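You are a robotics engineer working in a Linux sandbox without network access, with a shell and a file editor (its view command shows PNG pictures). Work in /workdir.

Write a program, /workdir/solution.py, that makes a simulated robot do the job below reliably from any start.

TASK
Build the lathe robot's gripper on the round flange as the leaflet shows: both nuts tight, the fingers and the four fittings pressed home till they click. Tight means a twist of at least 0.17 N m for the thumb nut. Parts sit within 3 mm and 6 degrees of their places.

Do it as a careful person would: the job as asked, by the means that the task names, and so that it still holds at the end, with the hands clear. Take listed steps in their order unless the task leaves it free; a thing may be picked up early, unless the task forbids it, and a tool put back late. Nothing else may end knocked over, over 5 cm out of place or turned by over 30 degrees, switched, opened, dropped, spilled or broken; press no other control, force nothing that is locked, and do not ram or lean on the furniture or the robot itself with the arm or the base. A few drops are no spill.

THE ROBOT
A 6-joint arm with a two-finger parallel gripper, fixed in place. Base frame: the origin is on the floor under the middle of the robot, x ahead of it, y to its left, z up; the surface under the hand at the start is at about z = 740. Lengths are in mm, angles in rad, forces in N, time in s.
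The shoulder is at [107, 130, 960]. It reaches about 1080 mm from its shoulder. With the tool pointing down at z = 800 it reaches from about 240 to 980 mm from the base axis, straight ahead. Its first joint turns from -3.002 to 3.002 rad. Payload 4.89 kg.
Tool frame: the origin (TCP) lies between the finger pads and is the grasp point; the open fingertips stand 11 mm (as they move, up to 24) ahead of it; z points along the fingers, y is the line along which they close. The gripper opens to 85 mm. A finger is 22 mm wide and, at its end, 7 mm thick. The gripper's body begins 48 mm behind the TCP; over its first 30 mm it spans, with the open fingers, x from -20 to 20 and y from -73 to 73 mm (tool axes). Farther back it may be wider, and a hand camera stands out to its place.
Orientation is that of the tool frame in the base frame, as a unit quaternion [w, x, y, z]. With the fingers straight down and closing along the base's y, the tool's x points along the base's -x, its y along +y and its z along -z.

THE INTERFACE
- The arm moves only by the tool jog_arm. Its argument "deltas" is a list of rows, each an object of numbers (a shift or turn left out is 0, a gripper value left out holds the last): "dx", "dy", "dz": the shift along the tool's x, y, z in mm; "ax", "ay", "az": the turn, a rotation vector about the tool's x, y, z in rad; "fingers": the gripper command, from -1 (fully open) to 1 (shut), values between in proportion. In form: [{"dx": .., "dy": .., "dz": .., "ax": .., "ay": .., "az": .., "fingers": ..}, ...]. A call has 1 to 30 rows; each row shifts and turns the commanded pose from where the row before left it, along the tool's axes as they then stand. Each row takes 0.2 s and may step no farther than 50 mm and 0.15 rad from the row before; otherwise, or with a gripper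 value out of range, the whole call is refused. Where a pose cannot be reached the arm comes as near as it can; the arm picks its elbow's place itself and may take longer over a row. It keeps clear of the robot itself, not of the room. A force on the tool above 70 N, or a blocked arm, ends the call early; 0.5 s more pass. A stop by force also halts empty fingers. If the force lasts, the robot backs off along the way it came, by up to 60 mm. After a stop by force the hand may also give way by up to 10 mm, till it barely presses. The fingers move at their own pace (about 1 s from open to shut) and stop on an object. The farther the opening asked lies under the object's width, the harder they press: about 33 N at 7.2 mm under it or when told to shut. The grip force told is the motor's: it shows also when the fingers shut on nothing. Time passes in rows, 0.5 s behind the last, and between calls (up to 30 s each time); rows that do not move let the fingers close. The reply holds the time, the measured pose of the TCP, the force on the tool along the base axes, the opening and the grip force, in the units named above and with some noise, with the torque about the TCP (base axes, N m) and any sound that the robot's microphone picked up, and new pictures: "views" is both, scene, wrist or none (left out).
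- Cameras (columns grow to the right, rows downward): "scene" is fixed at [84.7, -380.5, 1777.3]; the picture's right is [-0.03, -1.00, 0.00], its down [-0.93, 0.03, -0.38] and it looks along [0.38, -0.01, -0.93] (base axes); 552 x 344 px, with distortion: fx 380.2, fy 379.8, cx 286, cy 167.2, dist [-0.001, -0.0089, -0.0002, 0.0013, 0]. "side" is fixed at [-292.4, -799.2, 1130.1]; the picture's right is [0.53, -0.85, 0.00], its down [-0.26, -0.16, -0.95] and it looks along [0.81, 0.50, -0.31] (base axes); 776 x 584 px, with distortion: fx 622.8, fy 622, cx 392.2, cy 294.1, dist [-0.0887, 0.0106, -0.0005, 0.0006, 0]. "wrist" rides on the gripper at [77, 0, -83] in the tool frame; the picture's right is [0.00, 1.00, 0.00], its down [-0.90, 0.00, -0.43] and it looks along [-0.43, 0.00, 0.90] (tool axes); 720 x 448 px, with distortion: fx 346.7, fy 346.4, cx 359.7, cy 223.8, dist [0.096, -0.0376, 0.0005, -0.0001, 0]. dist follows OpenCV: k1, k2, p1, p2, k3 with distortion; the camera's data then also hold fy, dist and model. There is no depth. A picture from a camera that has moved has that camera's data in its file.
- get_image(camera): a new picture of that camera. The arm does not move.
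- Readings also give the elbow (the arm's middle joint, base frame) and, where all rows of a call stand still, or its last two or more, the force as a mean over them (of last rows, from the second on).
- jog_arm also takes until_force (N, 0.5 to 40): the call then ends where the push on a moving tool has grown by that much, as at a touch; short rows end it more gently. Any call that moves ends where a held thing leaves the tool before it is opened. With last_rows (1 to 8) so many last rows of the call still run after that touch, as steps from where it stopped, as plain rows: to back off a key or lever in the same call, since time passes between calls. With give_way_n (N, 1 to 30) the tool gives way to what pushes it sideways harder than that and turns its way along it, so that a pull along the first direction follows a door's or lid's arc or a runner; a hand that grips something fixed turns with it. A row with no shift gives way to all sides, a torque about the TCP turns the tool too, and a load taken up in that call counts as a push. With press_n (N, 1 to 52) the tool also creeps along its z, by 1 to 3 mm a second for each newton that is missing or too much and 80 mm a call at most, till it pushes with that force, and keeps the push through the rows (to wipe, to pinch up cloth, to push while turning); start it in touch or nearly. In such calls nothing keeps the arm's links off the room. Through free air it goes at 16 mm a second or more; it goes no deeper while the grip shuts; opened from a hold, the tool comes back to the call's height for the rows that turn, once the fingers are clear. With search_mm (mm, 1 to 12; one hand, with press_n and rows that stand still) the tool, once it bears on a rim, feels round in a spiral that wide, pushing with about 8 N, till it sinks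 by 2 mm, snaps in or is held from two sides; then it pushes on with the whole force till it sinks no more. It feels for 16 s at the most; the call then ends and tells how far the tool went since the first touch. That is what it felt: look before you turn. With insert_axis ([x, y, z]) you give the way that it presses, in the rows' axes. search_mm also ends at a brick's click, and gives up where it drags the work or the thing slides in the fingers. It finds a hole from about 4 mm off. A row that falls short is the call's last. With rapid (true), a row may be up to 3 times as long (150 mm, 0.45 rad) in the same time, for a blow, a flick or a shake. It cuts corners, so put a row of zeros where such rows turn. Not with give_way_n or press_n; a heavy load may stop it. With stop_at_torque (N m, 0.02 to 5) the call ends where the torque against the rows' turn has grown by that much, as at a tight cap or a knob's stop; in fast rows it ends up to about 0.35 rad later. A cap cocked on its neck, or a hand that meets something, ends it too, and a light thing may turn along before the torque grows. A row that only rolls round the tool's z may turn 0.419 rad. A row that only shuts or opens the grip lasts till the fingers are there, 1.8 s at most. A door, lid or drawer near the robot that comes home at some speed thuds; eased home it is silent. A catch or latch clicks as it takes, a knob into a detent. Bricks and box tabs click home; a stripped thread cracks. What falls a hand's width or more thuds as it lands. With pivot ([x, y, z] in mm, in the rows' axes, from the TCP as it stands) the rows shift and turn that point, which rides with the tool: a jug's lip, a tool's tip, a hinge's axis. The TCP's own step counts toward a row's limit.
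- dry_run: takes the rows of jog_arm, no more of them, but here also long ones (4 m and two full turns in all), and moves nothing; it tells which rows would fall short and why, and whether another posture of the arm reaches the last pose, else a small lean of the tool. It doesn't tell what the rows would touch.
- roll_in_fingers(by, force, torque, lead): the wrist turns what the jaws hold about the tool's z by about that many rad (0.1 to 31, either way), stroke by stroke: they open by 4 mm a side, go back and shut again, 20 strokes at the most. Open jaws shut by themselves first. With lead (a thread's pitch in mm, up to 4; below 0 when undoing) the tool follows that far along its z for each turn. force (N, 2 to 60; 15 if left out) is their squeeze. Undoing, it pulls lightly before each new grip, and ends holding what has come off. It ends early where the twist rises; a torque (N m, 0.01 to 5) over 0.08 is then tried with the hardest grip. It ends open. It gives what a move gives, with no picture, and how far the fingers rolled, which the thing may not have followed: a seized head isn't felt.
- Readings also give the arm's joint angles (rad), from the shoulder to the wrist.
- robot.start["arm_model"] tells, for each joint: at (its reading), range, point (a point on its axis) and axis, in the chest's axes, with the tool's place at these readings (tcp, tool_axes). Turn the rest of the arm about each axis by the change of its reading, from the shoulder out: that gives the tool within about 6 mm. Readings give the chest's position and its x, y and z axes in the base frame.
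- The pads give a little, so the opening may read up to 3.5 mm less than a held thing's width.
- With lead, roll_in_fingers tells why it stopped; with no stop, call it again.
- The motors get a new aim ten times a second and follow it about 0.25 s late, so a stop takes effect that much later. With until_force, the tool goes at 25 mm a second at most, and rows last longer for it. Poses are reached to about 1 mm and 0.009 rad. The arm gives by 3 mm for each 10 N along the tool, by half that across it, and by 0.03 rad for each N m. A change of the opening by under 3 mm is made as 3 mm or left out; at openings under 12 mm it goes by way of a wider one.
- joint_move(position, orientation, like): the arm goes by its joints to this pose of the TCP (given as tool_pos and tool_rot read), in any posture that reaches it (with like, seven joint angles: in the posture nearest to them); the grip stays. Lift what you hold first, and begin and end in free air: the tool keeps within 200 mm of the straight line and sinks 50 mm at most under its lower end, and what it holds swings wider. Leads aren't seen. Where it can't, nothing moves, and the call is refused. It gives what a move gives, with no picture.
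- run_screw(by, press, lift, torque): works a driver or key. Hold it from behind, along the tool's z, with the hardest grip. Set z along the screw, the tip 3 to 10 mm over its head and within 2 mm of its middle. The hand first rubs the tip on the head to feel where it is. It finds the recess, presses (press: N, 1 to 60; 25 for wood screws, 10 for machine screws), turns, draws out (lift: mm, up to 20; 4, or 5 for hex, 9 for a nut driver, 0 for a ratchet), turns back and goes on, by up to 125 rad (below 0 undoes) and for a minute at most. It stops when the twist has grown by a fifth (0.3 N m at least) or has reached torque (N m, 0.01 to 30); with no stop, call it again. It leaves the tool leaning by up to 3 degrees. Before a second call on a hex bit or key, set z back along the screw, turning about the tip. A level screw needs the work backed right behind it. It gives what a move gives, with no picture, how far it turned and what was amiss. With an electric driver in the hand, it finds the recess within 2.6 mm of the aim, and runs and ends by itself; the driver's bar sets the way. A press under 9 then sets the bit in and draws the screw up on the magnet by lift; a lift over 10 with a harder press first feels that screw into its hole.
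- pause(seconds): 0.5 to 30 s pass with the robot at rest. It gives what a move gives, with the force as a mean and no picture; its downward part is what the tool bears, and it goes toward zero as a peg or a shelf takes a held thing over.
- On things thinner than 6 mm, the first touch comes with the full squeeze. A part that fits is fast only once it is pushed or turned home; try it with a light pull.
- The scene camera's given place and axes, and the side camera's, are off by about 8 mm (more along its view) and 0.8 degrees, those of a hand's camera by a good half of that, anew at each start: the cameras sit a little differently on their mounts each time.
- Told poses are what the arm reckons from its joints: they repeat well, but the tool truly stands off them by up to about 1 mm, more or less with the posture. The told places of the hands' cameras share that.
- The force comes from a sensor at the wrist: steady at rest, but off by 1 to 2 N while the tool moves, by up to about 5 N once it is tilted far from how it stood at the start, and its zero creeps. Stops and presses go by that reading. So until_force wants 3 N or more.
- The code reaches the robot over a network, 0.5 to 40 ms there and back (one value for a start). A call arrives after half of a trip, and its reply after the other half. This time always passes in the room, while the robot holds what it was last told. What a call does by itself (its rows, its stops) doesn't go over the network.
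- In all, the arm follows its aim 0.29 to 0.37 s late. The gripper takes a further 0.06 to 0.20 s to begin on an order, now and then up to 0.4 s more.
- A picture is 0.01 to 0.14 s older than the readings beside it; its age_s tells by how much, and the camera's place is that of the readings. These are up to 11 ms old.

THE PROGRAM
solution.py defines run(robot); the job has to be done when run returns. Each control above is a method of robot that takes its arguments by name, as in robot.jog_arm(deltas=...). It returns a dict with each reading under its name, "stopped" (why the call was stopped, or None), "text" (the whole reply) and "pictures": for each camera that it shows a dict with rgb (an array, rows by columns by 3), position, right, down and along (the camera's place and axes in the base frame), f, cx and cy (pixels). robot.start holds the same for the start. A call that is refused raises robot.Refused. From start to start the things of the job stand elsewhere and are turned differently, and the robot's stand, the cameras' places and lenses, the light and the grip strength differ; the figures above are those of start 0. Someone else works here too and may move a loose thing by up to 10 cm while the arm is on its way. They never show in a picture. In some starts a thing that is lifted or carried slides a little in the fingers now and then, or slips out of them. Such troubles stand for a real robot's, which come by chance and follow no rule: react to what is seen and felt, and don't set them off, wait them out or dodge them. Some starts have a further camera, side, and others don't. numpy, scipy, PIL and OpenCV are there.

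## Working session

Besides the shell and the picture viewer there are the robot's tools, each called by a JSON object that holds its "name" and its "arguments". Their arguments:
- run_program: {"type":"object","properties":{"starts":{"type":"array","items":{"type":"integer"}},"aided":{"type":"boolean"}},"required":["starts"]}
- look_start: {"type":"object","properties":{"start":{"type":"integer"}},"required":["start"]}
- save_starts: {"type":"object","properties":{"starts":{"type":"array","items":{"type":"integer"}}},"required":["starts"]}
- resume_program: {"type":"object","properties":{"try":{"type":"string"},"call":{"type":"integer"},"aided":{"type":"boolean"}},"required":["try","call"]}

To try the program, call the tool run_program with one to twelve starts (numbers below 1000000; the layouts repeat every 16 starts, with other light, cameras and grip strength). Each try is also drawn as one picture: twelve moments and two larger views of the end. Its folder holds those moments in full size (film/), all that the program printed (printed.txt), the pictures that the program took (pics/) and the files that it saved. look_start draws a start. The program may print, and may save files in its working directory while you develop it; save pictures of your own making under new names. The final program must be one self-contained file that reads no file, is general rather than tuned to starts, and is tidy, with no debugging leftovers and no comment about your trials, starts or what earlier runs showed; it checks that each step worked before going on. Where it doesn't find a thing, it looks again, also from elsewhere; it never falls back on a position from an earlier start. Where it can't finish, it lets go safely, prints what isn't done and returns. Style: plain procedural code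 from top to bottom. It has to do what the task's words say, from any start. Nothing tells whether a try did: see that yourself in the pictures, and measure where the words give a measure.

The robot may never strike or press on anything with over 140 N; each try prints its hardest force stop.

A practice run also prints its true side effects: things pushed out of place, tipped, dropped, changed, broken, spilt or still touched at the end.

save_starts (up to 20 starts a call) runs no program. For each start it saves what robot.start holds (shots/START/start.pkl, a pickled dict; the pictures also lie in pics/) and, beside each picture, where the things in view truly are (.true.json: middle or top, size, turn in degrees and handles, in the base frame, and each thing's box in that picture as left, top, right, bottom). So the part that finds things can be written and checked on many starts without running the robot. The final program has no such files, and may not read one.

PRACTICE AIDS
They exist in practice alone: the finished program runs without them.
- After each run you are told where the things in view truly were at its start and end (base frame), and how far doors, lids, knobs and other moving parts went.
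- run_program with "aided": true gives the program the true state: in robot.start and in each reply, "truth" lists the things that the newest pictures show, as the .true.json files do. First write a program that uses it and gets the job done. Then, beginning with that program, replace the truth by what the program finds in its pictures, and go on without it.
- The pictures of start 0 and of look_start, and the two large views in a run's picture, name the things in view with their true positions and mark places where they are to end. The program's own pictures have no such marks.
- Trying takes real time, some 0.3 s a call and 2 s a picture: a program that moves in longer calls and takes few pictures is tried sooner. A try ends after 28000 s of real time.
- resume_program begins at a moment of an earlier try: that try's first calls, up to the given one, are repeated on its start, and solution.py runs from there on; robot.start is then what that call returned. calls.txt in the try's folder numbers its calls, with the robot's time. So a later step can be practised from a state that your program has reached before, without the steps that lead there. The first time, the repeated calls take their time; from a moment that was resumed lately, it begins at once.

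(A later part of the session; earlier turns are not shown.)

```bash
cd /workdir && wc -l src/* dev/*.py && cat src/a_geometry.py src/b_parts.py
```

```text
  155 src/a_geometry.py
   94 src/b_parts.py
  208 src/c_vision.py
  161 src/d_scene.py
  202 src/e_arm.py
  255 src/f_job.py
   30 dev/base.py
    9 dev/build.py
   38 dev/cal1.py
   30 dev/cal2.py
   15 dev/cal3.py
   46 dev/collect.py
   40 dev/dims.py
   45 dev/hooks.py
   58 dev/lib.py
   10 dev/mont.py
    9 dev/pics.py
   19 dev/sheet.py
   12 dev/t1.py
    7 dev/t2.py
   22 dev/t3.py
   12 dev/t4.py
    7 dev/t5.py
   14 dev/t6.py
   22 dev/t7.py
   10 dev/track.py
   13 dev/util.py
  222 dev/vis.py
 1765 total
"""Build the air gripper on the round flange, in the leaflet's order.

Lengths are in mm, angles in rad. Poses are 4 x 4 matrices in the base frame. A part's own frame lies in the middle of
its foot, with z up and x pointing outward along the line of the studs. The flange's frame lies in the middle of its top.
"""
import cv2
import numpy as np
from numpy.linalg import inv, norm
from scipy.optimize import least_squares
from scipy.spatial import ConvexHull
from scipy.spatial.transform import Rotation

UP = np.array([0.0, 0.0, 1.0])
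S = {}  # what is known during the job: readings, calibration, where things are


class Trouble(Exception):
    """A step did not work."""


class Slipped(Exception):
    """The held part has left the fingers."""


# ---------------------------------------------------------------- geometry

def turn(vector):
    return Rotation.from_rotvec(vector).as_matrix()


def turn_of(rotation):
    return Rotation.from_matrix(rotation).as_rotvec()


def frame(position, rotation=np.eye(3)):
    T = np.eye(4)
    T[:3, :3], T[:3, 3] = rotation, position
    return T


def upright(x, y, z, yaw=0.0):
    return frame([x, y, z], turn([0, 0, yaw]))


def raised(T, height):
    return frame(UP * height) @ T


def backed(T, distance):
    return T @ frame([0, 0, -distance])


def nudge(step):
    """A small change of pose: three shifts, and three turns given as arcs at a radius of 50 mm."""
    return frame(step[:3], turn(np.asarray(step[3:]) / 50))


def apply(T, points):
    return np.asarray(points, float) @ T[:3, :3].T + T[:3, 3]


def yaw_of(T):
    return np.arctan2(T[1, 0], T[0, 0])


def wrap(angle):
    return (angle + np.pi) % (2 * np.pi) - np.pi


def pointing_down(heading):
    """The tool's axes with the fingers down and the hand camera looking toward the heading."""
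    c, s = np.cos(heading), np.sin(heading)
    return np.array([[-c, -s, 0], [-s, c, 0], [0, 0, -1.0]])


def swing(a, b):
    """The shortest turn, as a rotation vector, from one direction to another."""
    axis = np.cross(a, b) + [0, 1e-9, 0]
    return axis * np.arctan2(norm(axis), a @ b) / max(norm(axis), 1e-12)


# ---------------------------------------------------------------- shapes

def circle(d, z, x=0.0, y=0.0, n=24):
    a = (np.arange(n) + 0.5) * 2 * np.pi / n
    r = d / 2 * (1 + np.pi ** 2 / (3 * n * n))
    return np.c_[x + r * np.cos(a), y + r * np.sin(a), np.full(n, float(z))]


def oblong(x0, x1, width, z):
    return np.array([[x0, -width / 2, z], [x1, -width / 2, z], [x1, width / 2, z], [x0, width / 2, z]], float)


def rounded(length, width, r, z):
    corners = []
    for k, (sx, sy) in enumerate(((1, 1), (-1, 1), (-1, -1), (1, -1))):
        a = np.linspace(0, np.pi / 2, 5) + k * np.pi / 2
        corners.append(np.c_[sx * (length / 2 - r) + r * np.cos(a), sy * (width / 2 - r) + r * np.sin(a), np.full(5, z)])
    return np.vstack(corners)


def rod(d, z0, z1, x=0.0, top=None, n=24):
    return circle(d, z0, x, n=n), circle(top or d, z1, x, n=n)


def block(x0, x1, width, z0, z1):
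    return oblong(x0, x1, width, z0), oblong(x0, x1, width, z1)


def prism(outline, z0, z1):
    return tuple(np.c_[np.array(outline, float), np.full(len(outline), z)] for z in (z0, z1))


def shape(solids, marks=(), step=1.2):
    """A thing made of convex solids (each a lower and an upper outline) and of outlines marked on its top faces.

    Each row of its edges holds a point, the edge's direction, the normals of the two faces that meet there,
    whether the edge is sharp, and the length that the point stands for.
    """
    lines, hulls = [], []
    for low, high in solids:
        side = np.cross(np.roll(low, -1, 0) - low, high - low)
        side /= norm(side, axis=1)[:, None]
        hulls.append((np.vstack([side, UP, -UP]), np.r_[(side * low).sum(1), high[0, 2], -low[0, 2]]))
        for i in range(len(low)):
            lines += [(high[i - 1], high[i], side[i - 1], UP, True), (low[i - 1], low[i], side[i - 1], -UP, True),
                      (low[i], high[i], side[i - 1], side[i], side[i - 1] @ side[i] < 0.8)]
    for ring in marks:
        lines += [(ring[i - 1], ring[i], UP, UP, True) for i in range(len(ring))]
    edges = []
    for a, b, first, second, sharp in lines:
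        length = norm(b - a)
        n = int(length / step + 0.4) or 1
        points = a + np.outer((np.arange(n) + 0.5) / n, b - a)
        edges.append(np.c_[points, np.tile(np.r_[(b - a) / length, first, second, sharp, length / n], (n, 1))])
    edges = np.vstack(edges)
    cloud = np.vstack([edges[:, :3]] + [skin(low, high, 2.5 * step) for low, high in solids])
    cloud = cloud[np.unique(np.round(cloud / (2.5 * step)), axis=0, return_index=True)[1]]
    return dict(edges=edges, hulls=hulls, solids=solids, cloud=cloud, top=cloud[:, 2].max())


def skin(low, high, step):
    """Points all over the faces of a solid."""
    def between(a, b):
        return np.linspace(a, b, int(norm(b - a, axis=-1).max() / step) + 2).reshape(-1, 3)
    low, high = np.split(np.linspace([low, high], np.roll([low, high], 1, 1), int(norm(low[1] - low[0]) / step) + 3)
                         .swapaxes(0, 1).reshape(-1, 3), 2)
    return np.vstack([between(low, high), between(low, low.mean(0)), between(high, high.mean(0))])


def plate(height, marks):
    outline = rounded(126, 56, 8, 0)[:, :2]
    return shape([prism(outline, 0, height - 0.45)], marks + [circle(7, height - 0.4, x) for x in (-52, 52)], step=2)




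# ---------------------------------------------------------------- the parts, the fixtures and the hand

def pad_shape():
    lips = [prism([(-5, 0), (-5, 13), (-9.3, 13)], 0, 32), prism([(-5, 0), (-9.3, -13), (-5, -13)], 0, 32)]
    return shape([block(-5, 9, 26, 0, 32)] + lips, [circle(6.8, 32, 2.1)])


def valve_shape():
    return shape([rod(7.6, 0, 12), rod(13.6, 12, 22), rod(16, 22, 38.8)])


PORTS = {'orange fitting': (32, 52), 'brass nozzle': (-32, 52), 'red valve': (32, -52), 'blue valve': (-32, -52)}
RACK_HOLES = (-67.5, -22.5, 22.5, 67.5)
SHAPES = {
    'orange fitting': shape([rod(7.6, 0, 12), rod(14, 12, 49.2), rod(14, 49.2, 56.5)]),
    'brass nozzle': shape([rod(7.6, 0, 12), rod(16, 12, 27.5), rod(12, 27.5, 59), rod(12, 59, 77, top=4)]),
    'red valve': valve_shape(),
    'blue valve': valve_shape(),
    'spring': shape([rod(21.1, 0, 12.7)], [circle(16.7, 12.7)]),
    'housing': plate(30, [circle(36.6, 29.6)]),
    'piston': shape([rod(35.6, 0, 9.5), rod(10, 9.5, 35)]),
    'jaw guide': plate(24, [oblong(-33.8, 33.8, 25, 23.6)]),
    'wedge': shape([(oblong(-12, 12, 24, 0), oblong(-8.5, 8.5, 24, 15.7))], [circle(11, 15.7)]),
    'jaw': shape([(oblong(-7.7, 12.3, 24, 0), oblong(-12, 12.3, 24, 17)), block(-4.6, 9.3, 16, 17, 41.5)]),
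    'cover': plate(8, [oblong(13.3, 34.7, 17.7, 7.6), oblong(-34.7, -13.3, 17.7, 7.6)]),
    'nut': shape([rod(13.6, 0, 19.5), rod(22, 19.5, 32.1)], [circle(6.6, 33)]),
    'finger': shape([block(-12, 12, 28, 0, 20), block(4.2, 12, 28, 20, 47.6), rod(5.8, 20, 41.2, -3.7)]),
    'pad': pad_shape(),
    'flange': shape([block(-94, 94, 100, -36, -28), rod(156, -15, 0, n=48), rod(14, 0, 6), rod(6, 0, 76, -52), rod(6, 0, 76, 52)],
                    [circle(24, 0, x, y, n=32) for x, y in PORTS.values()], step=1.6),
    'rack': shape([block(-98, 98, 16, 0, 3), block(-84.5, 84.5, 30, 0, 17.2)], [circle(9, 17.2, x) for x in RACK_HOLES], step=2),
    'leaflet': shape([(oblong(-216, 216, 260, 0) + [0, 130, 0], oblong(-216, 216, 6, 255) + [0, 155, 0])], step=4),
}

# Each part's number, colour, and in how many turns it looks the same (0: it is round).
PARTS = {
    'housing': (1, 'grey', 2), 'jaw guide': (1, 'blue', 2), 'cover': (1, 'grey', 2),
    'orange fitting': (1, 'orange', 0), 'brass nozzle': (1, 'brass', 0), 'red valve': (1, 'red', 0), 'blue valve': (1, 'blue', 0),
    'spring': (1, 'grey', 0), 'piston': (1, 'grey', 0), 'wedge': (1, 'brass', 2), 'jaw': (2, 'grey', 1),
    'nut': (2, 'brass', 0), 'finger': (2, 'grey', 1), 'pad': (2, 'green', 1),
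}
PLATES = ('housing', 'jaw guide', 'cover')
EITHER_WAY_UP = ('spring', 'housing', 'cover', 'pad')
COLOURS = {'table': (-0.33, 0.03), 'grey': (0, 0), 'brass': (0.28, -1.1), 'green': (-0.93, -0.77), 'blue': (-0.6, 0.66),
           'red': (1.17, 0.03), 'wood': (0.28, -0.42), 'orange': (0.6, -0.87)}

FLANGE_HEIGHT = 36.0
RINGS = shape([], [circle(24, 0, x, y, n=32) for x, y in PORTS.values()])


def centre_of_mass(kind):
    solids = [np.vstack(solid) for solid in SHAPES[kind]['solids']]
    return np.average([s.mean(0) for s in solids], 0, [ConvexHull(s).volume for s in solids])


def resting_faces(kind):
    """The planes on which a part can rest, as rows of outward normal and offset; its foot comes first."""
    planes = ConvexHull(np.vstack([np.vstack(solid) for solid in SHAPES[kind]['solids']])).equations
    planes = planes[np.unique(planes.round(2) + 0.0, axis=0, return_index=True)[1]]
    under = CENTRES[kind] - planes[:, :3] * (planes[:, :3] @ CENTRES[kind] + planes[:, 3])[:, None]
    planes = planes[(under @ planes[:, :3].T + planes[:, 3]).max(1) < 0.15]
    return planes[planes[:, 2].argsort()]


CENTRES = {kind: centre_of_mass(kind) for kind in [*PARTS, 'rack']}
FACES = {kind: resting_faces(kind) for kind in CENTRES}


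def resting(kind, plane, rotation=np.eye(3)):
    """The part tipped from a rotation onto one of its faces, with its middle over the origin."""
    rotation = turn(swing(rotation @ plane[:3], -UP)) @ rotation
    return frame([*-rotation[:2, 2] * SHAPES[kind]['top'] / 2, -plane[3]], rotation)


def fingertip(width):
    return np.interp(width, [0, 12, 21, 30, 42, 55, 68, 85], [24.1, 24.0, 23.6, 23.2, 21.7, 19.5, 16.5, 10.6])


def finger_boxes(width):
    """One finger at this opening as boxes in the tool's frame: half its width in x, then its spans in y and z."""
    y, z = width / 2, fingertip(width)
    return [(11, y, y + 7.5, z - 38, z), (8, y, y + 13, z - 38, z - 5), (20, y, y + 15, -70, z - 38),
            (14, y, y + 32, -70, z - 44), (14, y, y / 2 + 51, -70, z - 58)]


def hand_boxes(width):
    """The hand at this opening, with its camera and plug, as boxes in the tool's frame: their middles and half sizes."""
    spans = [(-x, x, *sorted((side * y0, side * y1)), z0, z1) for x, y0, y1, z0, z1 in finger_boxes(width) for side in (-1, 1)]
    spans += [(-20, 20, -66 - width / 12, 66 + width / 12, -110, -48), (-38, 38, -40, 40, -150, -68),
              (0, 105, -17, 17, -135, -73), (-64, 0, -20, 20, -130, -78)]
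    spans = np.array(spans, float)
    return (spans[:, 1::2] + spans[:, ::2]) / 2, (spans[:, 1::2] - spans[:, ::2]) / 2
```

```bash
cd /workdir && cat src/c_vision.py src/d_scene.py
```

```text
# ---------------------------------------------------------------- pictures

def make_view(picture, width=None):
    """A picture with its camera. A width (the gripper's opening) marks it as the hand camera's."""
    axes = Rotation.from_matrix(np.c_[picture['right'], picture['down'], picture['along']]).as_matrix()
    rgb = cv2.GaussianBlur(np.asarray(picture['rgb'], np.float32), (0, 0), 0.6)
    view = dict(picture=picture, width=width, told=frame(picture['position'], axes), rgb=rgb, clear=np.ones(rgb.shape[:2], np.uint8),
                K=np.array([[picture['f'], 0, picture['cx']], [0, picture.get('fy', picture['f']), picture['cy']], [0, 0, 1]]),
                dist=np.array(picture.get('dist', np.zeros(5)), float))
    view['cam'] = view['told']
    if width is not None:
        view['cam'] = view['told'] @ S['correction']
        for side in (-1, 1):
            for half_x, y0, y1, z0, z1 in finger_boxes(width):
                corners = np.array([[x, side * y, z] for x in (-half_x, half_x) for y in (y0, y1) for z in (max(z0, -60), z1)])
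                fill(view['clear'], project(view, S['mount'] @ S['correction'], corners), 0)
    return view


def project(view, cam, points):
    p = (points - cam[:3, 3]) @ cam[:3, :3]
    x, y = np.clip(p[:, :2] / np.maximum(p[:, 2:], 1.0), -1.3, 1.3).T
    k1, k2, p1, p2, k3 = view['dist'][:5]
    r2 = x * x + y * y
    g = 1 + r2 * (k1 + r2 * (k2 + r2 * k3))
    bent = np.c_[x * g + 2 * p1 * x * y + p2 * (r2 + 2 * x * x), y * g + p1 * (r2 + 2 * y * y) + 2 * p2 * x * y]
    return bent * np.diag(view['K'])[:2] + view['K'][:2, 2]


def ground(view, uv, z):
    """The points at height z that these pixels show."""
    p = cv2.undistortPoints(np.array(uv, float).reshape(-1, 1, 2), view['K'], view['dist'])[:, 0]
    rays = np.c_[p, np.ones(len(p))] @ view['cam'][:3, :3].T
    return view['cam'][:3, 3] + rays * ((z - view['cam'][2, 3]) / np.minimum(rays[:, 2], -1e-3))[:, None]


def fill(mask, uv, value=1):
    cv2.fillConvexPoly(mask, cv2.convexHull(np.int32(np.round(uv * 16))), value, shift=4)


def sample(image, uv):
    uv = np.asarray(uv, np.float32)
    return cv2.remap(image, uv[..., 0], uv[..., 1], cv2.INTER_LINEAR, borderMode=cv2.BORDER_REPLICATE)


def in_sight(view, uv, border=4):
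    h, w = view['clear'].shape
    u, v = np.round(uv).astype(int).T
    inside = (u >= border) & (v >= border) & (u < w - border) & (v < h - border)
    return inside & (view['clear'][np.clip(v, 0, h - 1), np.clip(u, 0, w - 1)] > 0)


def chroma(rgb):
    """Red over green and blue over green, as logarithms: light and shade drop out, a colour cast only shifts them."""
    t = np.log(rgb + 6)
    return np.stack([t[..., 0] - t[..., 1], t[..., 2] - t[..., 1]], -1)


# ---------------------------------------------------------------- fitting shapes to the edges in pictures

def hidden_by(hulls, eye, points):
    hidden = np.zeros(len(points), bool)
    for normals, offsets in hulls:
        rate = (points - eye) @ normals.T
        t = (offsets - 0.25 - normals @ eye) / np.where(rate == 0, 1e-9, rate)
        hidden |= np.where(rate < 0, t, 0).max(1) < np.where(rate >= 0, t, 1).min(1)
    return hidden


def seen_edges(model, view, cam):
    """The edge points that a camera (its pose in the model's frame) sees, their pixels, normals and lengths there."""
    e = model['edges']
    sight = cam[:3, 3] - e[:, :3]
    first, second = (e[:, 6:9] * sight).sum(1) > 0, (e[:, 9:12] * sight).sum(1) > 0
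    e = e[np.where(e[:, 12] > 0, first | second, first != second)]
    e = e[~hidden_by(model['hulls'], cam[:3, 3], e[:, :3])]
    uv = project(view, cam, e[:, :3])
    along = project(view, cam, e[:, :3] + e[:, 3:6]) - uv
    size = norm(along, axis=1) + 1e-9
    ok = in_sight(view, uv)
    return e[ok, :3], uv[ok], (along[:, ::-1] * [-1, 1] / size[:, None])[ok], (size * e[:, 13])[ok]


def match_edges(view, uv, normal, reach):
    """How far along its normal the likeliest edge lies from each point (pixels), and how clear it is (0 to 1)."""
    s = np.arange(-reach - 1, reach + 1.01, 0.5)
    line = uv[:, None] + s[None, :, None] * normal[:, None]
    profile = sum(sample(view['rgb'], line + k * normal[:, None, ::-1] * [1, -1]) for k in (-1, 0, 1)) / 3
    slope = norm((profile[:, 2:] - profile[:, :-2]) / (profile.mean(1, keepdims=True) + 25), axis=2)
    middle, s = slope[:, 1:-1], s[2:-2]
    merit = ((middle >= slope[:, :-2]) & (middle >= slope[:, 2:])) * middle / (middle + 0.15) * np.exp(-0.8 * (s / reach) ** 2)
    k = merit.argmax(1)
    a, b, c = (slope[np.arange(len(uv)), k + i] for i in range(3))
    offset = s[k] + 0.25 * np.clip((a - c) / (a - 2 * b + c - 1e-9), -1, 1)
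    return offset, np.where(merit.max(1) > 0, b * b / (b * b + 0.06 ** 2), 0)


def fit(model, views, cameras, x, reaches=(6, 4, 3, 2, 2), prior=0.0):
    """Adjust x till the model's edges lie on those in the views; cameras(x) gives their poses in the model's frame.

    Returns x and the share of the model's edges that was found.
    """
    first = np.array(x, float)
    x, found = first.copy(), 0.0
    stiffness = np.eye(len(x)) * prior
    for reach in reaches:
        varied = [cameras(x + 0.01 * d) for d in np.eye(len(x))]
        rows = []
        for i, (view, cam) in enumerate(zip(views, cameras(x))):
            points, uv, normal, length = seen_edges(model, view, cam)
            if len(points) > 5:
                slopes = [((project(view, cams[i], points) - uv) * normal).sum(1) / 0.01 for cams in varied]
                rows.append(np.column_stack([*match_edges(view, uv, normal, reach), length, *slopes]))
        if not rows:
            return x, 0.0
        rows = np.vstack(rows)
        offset, weight, J = rows[:, 0], rows[:, 1] * rows[:, 2], rows[:, 3:]
        step = np.zeros(len(x))
        for scale in (reach, reach / 2, reach / 4):
            w = weight / (1 + ((offset - J @ step) / scale) ** 2) ** 2
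            step = np.linalg.solve(J.T @ (J * w[:, None]) + stiffness + 0.01 * np.eye(len(x)),
                                   J.T @ (w * offset) - stiffness @ (x - first))
        x += step
        found = (weight * np.exp(-(offset - J @ step) ** 2)).sum() / rows[:, 2].sum()
    return x, found


def fit_on_table(model, views, pose, reaches=(6, 4, 3, 2, 2)):
    """Slide and turn a thing on its support till it fits the views."""
    def posed(x):
        return upright(pose[0, 3] + x[0], pose[1, 3] + x[1], pose[2, 3], x[2] / 20) @ frame([0, 0, 0], pose[:3, :3])
    x, found = fit(model, views, lambda x: [inv(posed(x)) @ v['cam'] for v in views], np.zeros(3), reaches, prior=1.0)
    return posed(x), found


def edge_maps(view):
    """For each of eight directions, how clear an edge across it is at each pixel."""
    if 'maps' not in view:
        level = 8 * cv2.GaussianBlur(view['rgb'], (0, 0), 3) + 200
        gx, gy = (cv2.Sobel(view['rgb'], -1, *order) / level for order in ((1, 0), (0, 1)))
        a, b, size = (gx * gx - gy * gy).sum(2), 2 * (gx * gy).sum(2), (gx * gx + gy * gy).sum(2) + 1e-9
        strength = np.sqrt(size) / (np.sqrt(size) + 0.08) * view['clear']
        view['maps'] = np.array([strength * (0.5 + (a * np.cos(t) + b * np.sin(t)) / size / 2) ** 3
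                                 for t in np.arange(8) * np.pi / 4], np.float32)
    return view['maps']


def search(model, views, poses, radius, step):
    """Slide each pose to where the model's edges agree best with the views. Returns the poses, the best first."""
    s = np.arange(-radius, radius + 0.1, step)
    shifts = np.array([(x, y, 0) for x in s for y in s])
    results = []
    for pose in poses:
        total, weight = np.zeros(len(shifts)), 1e-9
        for view in views:
            seen = seen_edges(model, view, inv(pose) @ view['cam'])
            points, uv, normal, length = (a[::len(a) // 120 + 1] for a in seen)
            rates = np.array([project(view, view['cam'], apply(pose, points) + d) - uv for d in np.eye(3)])
            u, v = np.rint(uv + np.tensordot(shifts, rates, 1)).astype(int).transpose(2, 0, 1)
            k = np.rint(np.arctan2(normal[:, 1], normal[:, 0]) * 8 / np.pi).astype(int) % 8
            h, w = view['clear'].shape
            total += edge_maps(view)[k, np.clip(v, 0, h - 1), np.clip(u, 0, w - 1)] @ length
            weight += length.sum()
        results.append((total.max() / weight, frame(shifts[total.argmax()]) @ pose))
    return [pose for _, pose in sorted(results, key=lambda r: -r[0])]


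def spot_flange(view):
    """The flange's rough pose, from the four coloured rings round its ports, or None."""
    step, z = 3.0, S['table'] + FLANGE_HEIGHT
    s = np.arange(-1100, 1100, step)
    grid = np.dstack([*np.meshgrid(s, s, indexing='ij'), np.full((len(s), len(s)), z)])
    uv = project(view, view['cam'], grid.reshape(-1, 3))
    inside = in_sight(view, uv).reshape(len(s), -1)
    colour = chroma(sample(view['rgb'], uv.reshape(len(s), -1, 2)))
    around = [(cv2.medianBlur(np.uint8(np.clip(c * 100 + 128, 0, 255)), 15) - 128.0) / 100 for c in cv2.split(colour)]
    red, blue = (cv2.GaussianBlur(c, (0, 0), 1.5) - a for c, a in zip(cv2.split(colour), around))
    signs = {'orange fitting': np.minimum(red, -blue), 'brass nozzle': -blue - red,
             'red valve': red + blue / 2, 'blue valve': 1.5 * np.minimum(blue, -red)}
    best, pose = 0.08, None
    for yaw in np.radians(np.arange(0, 360, 5)):
        shifts = -np.round(np.array(list(PORTS.values())) @ turn([0, 0, yaw])[:2, :2].T / step).astype(int)
        score = np.min([np.roll(signs[name] * inside, shift, (0, 1)) for name, shift in zip(PORTS, shifts)], 0)
        k = np.unravel_index(score.argmax(), score.shape)
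        if score[k] > best:
            best, pose = score[k], upright(*grid[k], yaw)
    return pose




def calibrate(views, flange):
    """Find the flange's pose and how the hand camera sits on its mount, from views of the rings from all round."""
    middles = np.array([(x, y, 0.0) for x, y in PORTS.values()])
    pixels = []
    for view in views:
        tries = [flange @ upright(0, 0, 0, yaw) for yaw in np.radians([-4, -2, 0, 2, 4])]
        pose, _ = fit_on_table(RINGS, [view], search(RINGS, [view], tries, 27, 1.5)[0])
        pixels.append(project(view, view['cam'], apply(pose, middles)))

    def cameras(x):
        return [inv(flange @ upright(*x[:3], x[3] / 50)) @ view['told'] @ nudge(x[4:]) for view in views]

    def misses(x):
        return np.ravel([project(view, cam, middles) - uv for view, cam, uv in zip(views, cameras(x), pixels)])

    x, found = fit(RINGS, views, cameras, least_squares(misses, np.zeros(10), loss='soft_l1').x, (4, 3, 2, 2))
    return flange @ upright(*x[:3], x[3] / 50), nudge(x[4:]), found


# ---------------------------------------------------------------- finding the things on the table

def colour_at(view, colour):
    """Where the view shows this colour."""
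    if 'labels' not in view:
        tint = chroma(cv2.GaussianBlur(view['rgb'], (0, 0), 0.8)) - S['white']
        view['labels'] = norm(tint[:, :, None] - np.array(list(COLOURS.values()), np.float32), axis=3).argmin(2)
    return (view['labels'] == list(COLOURS).index(colour)) & (view['clear'] > 0)


def grown(mask, pixels):
    return cv2.dilate(np.uint8(mask), np.ones((2 * pixels + 1,) * 2, np.uint8)) > 0


def outline(view, kind, pose, margin=0):
    """The pixels that a thing covers."""
    mask = np.zeros_like(view['clear'])
    for low, high in SHAPES[kind]['solids']:
        points = np.vstack([low + (high - low) * s for s in np.linspace(0, 1, 12 if kind == 'leaflet' else 2)])
        if kind == 'leaflet':
            points = np.vstack([points + (np.roll(points, 1, 0) - points) * s for s in np.linspace(0, 1, 12)])
        points = apply(pose, points)
        points = points[(points - view['cam'][:3, 3]) @ view['cam'][:3, 2] > 10]
        if len(points) > 2:
            fill(mask, project(view, view['cam'], points))
    return grown(mask, margin)


def find_leaflet(views):
    """The leaflet stands where a strip as long as it is hides the table, behind the flange."""
    step = 5.0
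    x, y = np.arange(-600, 601, step), np.arange(100, 460, step)
    grid = np.dstack([*np.meshgrid(x, y), np.full((len(y), len(x)), -FLANGE_HEIGHT)])
    hidden, bare = np.zeros(grid.shape[:2], bool), np.zeros(grid.shape[:2], bool)
    for view in views:
        uv = project(view, view['cam'], apply(S['flange'], grid.reshape(-1, 3)))
        table = sample(np.float32(colour_at(view, 'table')), uv.reshape(len(y), -1, 2)) > 0.5
        seen = in_sight(view, uv).reshape(len(y), -1)
        hidden |= seen & ~table
        bare |= seen & table
    evidence = np.float32(np.where(bare, -1, hidden))
    best, pose = 0.3, None
    for yaw in np.radians(np.arange(-30, 31, 1.0)):
        s = np.arange(-260, 261, step)
        a, b = (np.dstack(np.meshgrid(s, s)) @ turn([0, 0, yaw])[:2, :2]).transpose(2, 0, 1)
        inside = (abs(a) < 216) & (b > 0) & (b < 50)
        kernel = np.float32(np.where(inside, 1, -1.0 * ((abs(a) < 250) & (b > -40) & (b < 50))))
        score = cv2.filter2D(evidence, -1, kernel / abs(kernel).sum(), borderType=cv2.BORDER_CONSTANT)
        k = np.unravel_index(score.argmax(), score.shape)
        if score[k] > best:
            best, pose = score[k], S['flange'] @ upright(*grid[k], yaw)
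    return pose


def stances(kind, spot):
    """A part standing on the table at this spot, in all its turns."""
    alike = PARTS[kind][2] if kind in PARTS else 2
    step = 15 if height_of(kind) > 30 or kind == 'wedge' else 6
    return [upright(*spot[:2], S['table'], yaw) for yaw in np.radians(np.arange(0, 360 / alike, step) if alike else [0])]


def height_of(kind):
    return SHAPES[kind]['cloud'][:, 2].max()


def middle_of(kind, pose):
    return apply(pose, [0, 0, height_of(kind) / 2])


def shown(view, kind, pose):
    """The share of a thing's outline that lies in the view, clear of the fingers."""
    return in_sight(view, project(view, view['cam'], apply(pose, SHAPES[kind]['cloud']))).mean()


def unexplained(view, colour, but=None):
    """The pixels of this colour that belong to no known thing."""
    mask = colour_at(view, colour)
    for thing in S['things']:
        if thing is not but:
            key = thing['kind'], thing['pose'].tobytes()
            if key not in view:
                view[key] = outline(view, thing['kind'], thing['pose'], 8 if thing['kind'] == 'leaflet' else 3)
            mask = mask & ~view[key]
    return cv2.morphologyEx(np.uint8(mask), cv2.MORPH_OPEN, np.ones((4, 4), np.uint8))


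def patches(view, colour):
    """The unexplained patches of a colour that lie on the table: their masks, middles (pixels) and areas (mm2)."""
    loose = unexplained(view, colour)
    count, labels, stats, middles = cv2.connectedComponentsWithStats(np.uint8(grown(loose, 3)))
    for i in range(1, count):
        mask = (labels == i) & (loose > 0)
        spot = ground(view, middles[i], S['table'] + 15)[0]
        sight = spot - view['cam'][:3, 3]
        area = mask.sum() * ((sight @ view['cam'][:3, 2]) / view['K'][0, 0]) ** 2
        rim = (grown(mask, 6) & ~grown(mask, 4))
        if 60 < area < 14000 and norm(sight) < 520 and colour_at(view, 'table')[rim].mean() > 0.25:
            yield mask, middles[i], area


def identify(views, view, mask, middle, kinds):
    """The part, of these kinds, that explains a patch best: a mark from 0 to 1, the kind and its pose."""
    best = (0.0, None, None)
    for kind in kinds:
        spot = ground(view, middle, S['table'] + 0.65 * height_of(kind))[0]
        tries = stances(kind, spot)
        others = [v for v in views if v is not view and shown(v, kind, tries[0]) > 0.9]
        chosen = [view] + sorted(others, key=lambda v: norm(v['cam'][:3, 3] - spot))[:2]
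        large = kind in PLATES or kind == 'rack'
        for pose in search(SHAPES[kind], chosen, tries, *((36, 3) if large else (14, 1.4)))[:1 if large else 4]:
            pose, found = fit_on_table(SHAPES[kind], chosen, pose, (6, 4, 3, 2) if large else (3, 2, 2))
            inside = outline(view, kind, pose)
            mark = found * grown(inside, 1)[mask].mean() * min(1, 4 * mask.sum() / (inside.sum() + 1))
            mark *= min(1, max(shown(v, kind, pose) for v in chosen) / 0.7)
            if mark > best[0]:
                best = mark, kind, pose
    return best


def take_stock(views):
    """Add to the known things whatever stands unexplained in these views."""
    for large in (True, False):
        for colour in list(COLOURS)[1:]:
            kinds = [k for k in PARTS if PARTS[k][1] == colour and (k in PLATES) == large]
            if large and colour == 'wood':
                kinds = ['rack']
            tried = []
            while kinds:
                todo = [(view, *patch) for view in views for patch in patches(view, colour)
                        if (patch[2] > 2000) == large and (id(view), *patch[1].round()) not in tried]
                if not todo:
                    break
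                view, mask, middle, area = max(todo, key=lambda p: (cut_off(p[0], p[1]) * -1, p[3]))
                tried.append((id(view), *middle.round()))
                mark, kind, pose = identify(views, view, mask, middle, kinds)
                if mark > 0.35:
                    S['things'].append(dict(kind=kind, pose=pose, mark=mark, fixed=kind == 'rack'))
                    if kind == 'rack':
                        look_in_rack(views, pose)


def cut_off(view, mask):
    rim = grown(mask, 3)
    return bool((view['clear'][rim] == 0).any() or rim[[0, -1]].any() or rim[:, [0, -1]].any())


def look_in_rack(views, rack):
    """Which hole of the rack holds which fitting."""
    for kind in PORTS:
        results = []
        for x in RACK_HOLES:
            pose = rack @ frame([x, 0, 5])
            chosen = [v for v in views if shown(v, kind, pose) > 0.9]
            masks = [outline(v, kind, pose) for v in chosen]
            tinted = max([colour_at(v, PARTS[kind][1])[m].mean() for v, m in zip(chosen, masks)], default=0)
            results.append((fit_on_table(SHAPES[kind], chosen, pose, (2, 2))[1] * (tinted > 0.02), pose))
        tinted, pose = max(results, key=lambda r: r[0])
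        if tinted > 0.42:
            S['things'].append(dict(kind=kind, pose=pose, mark=tinted))
```

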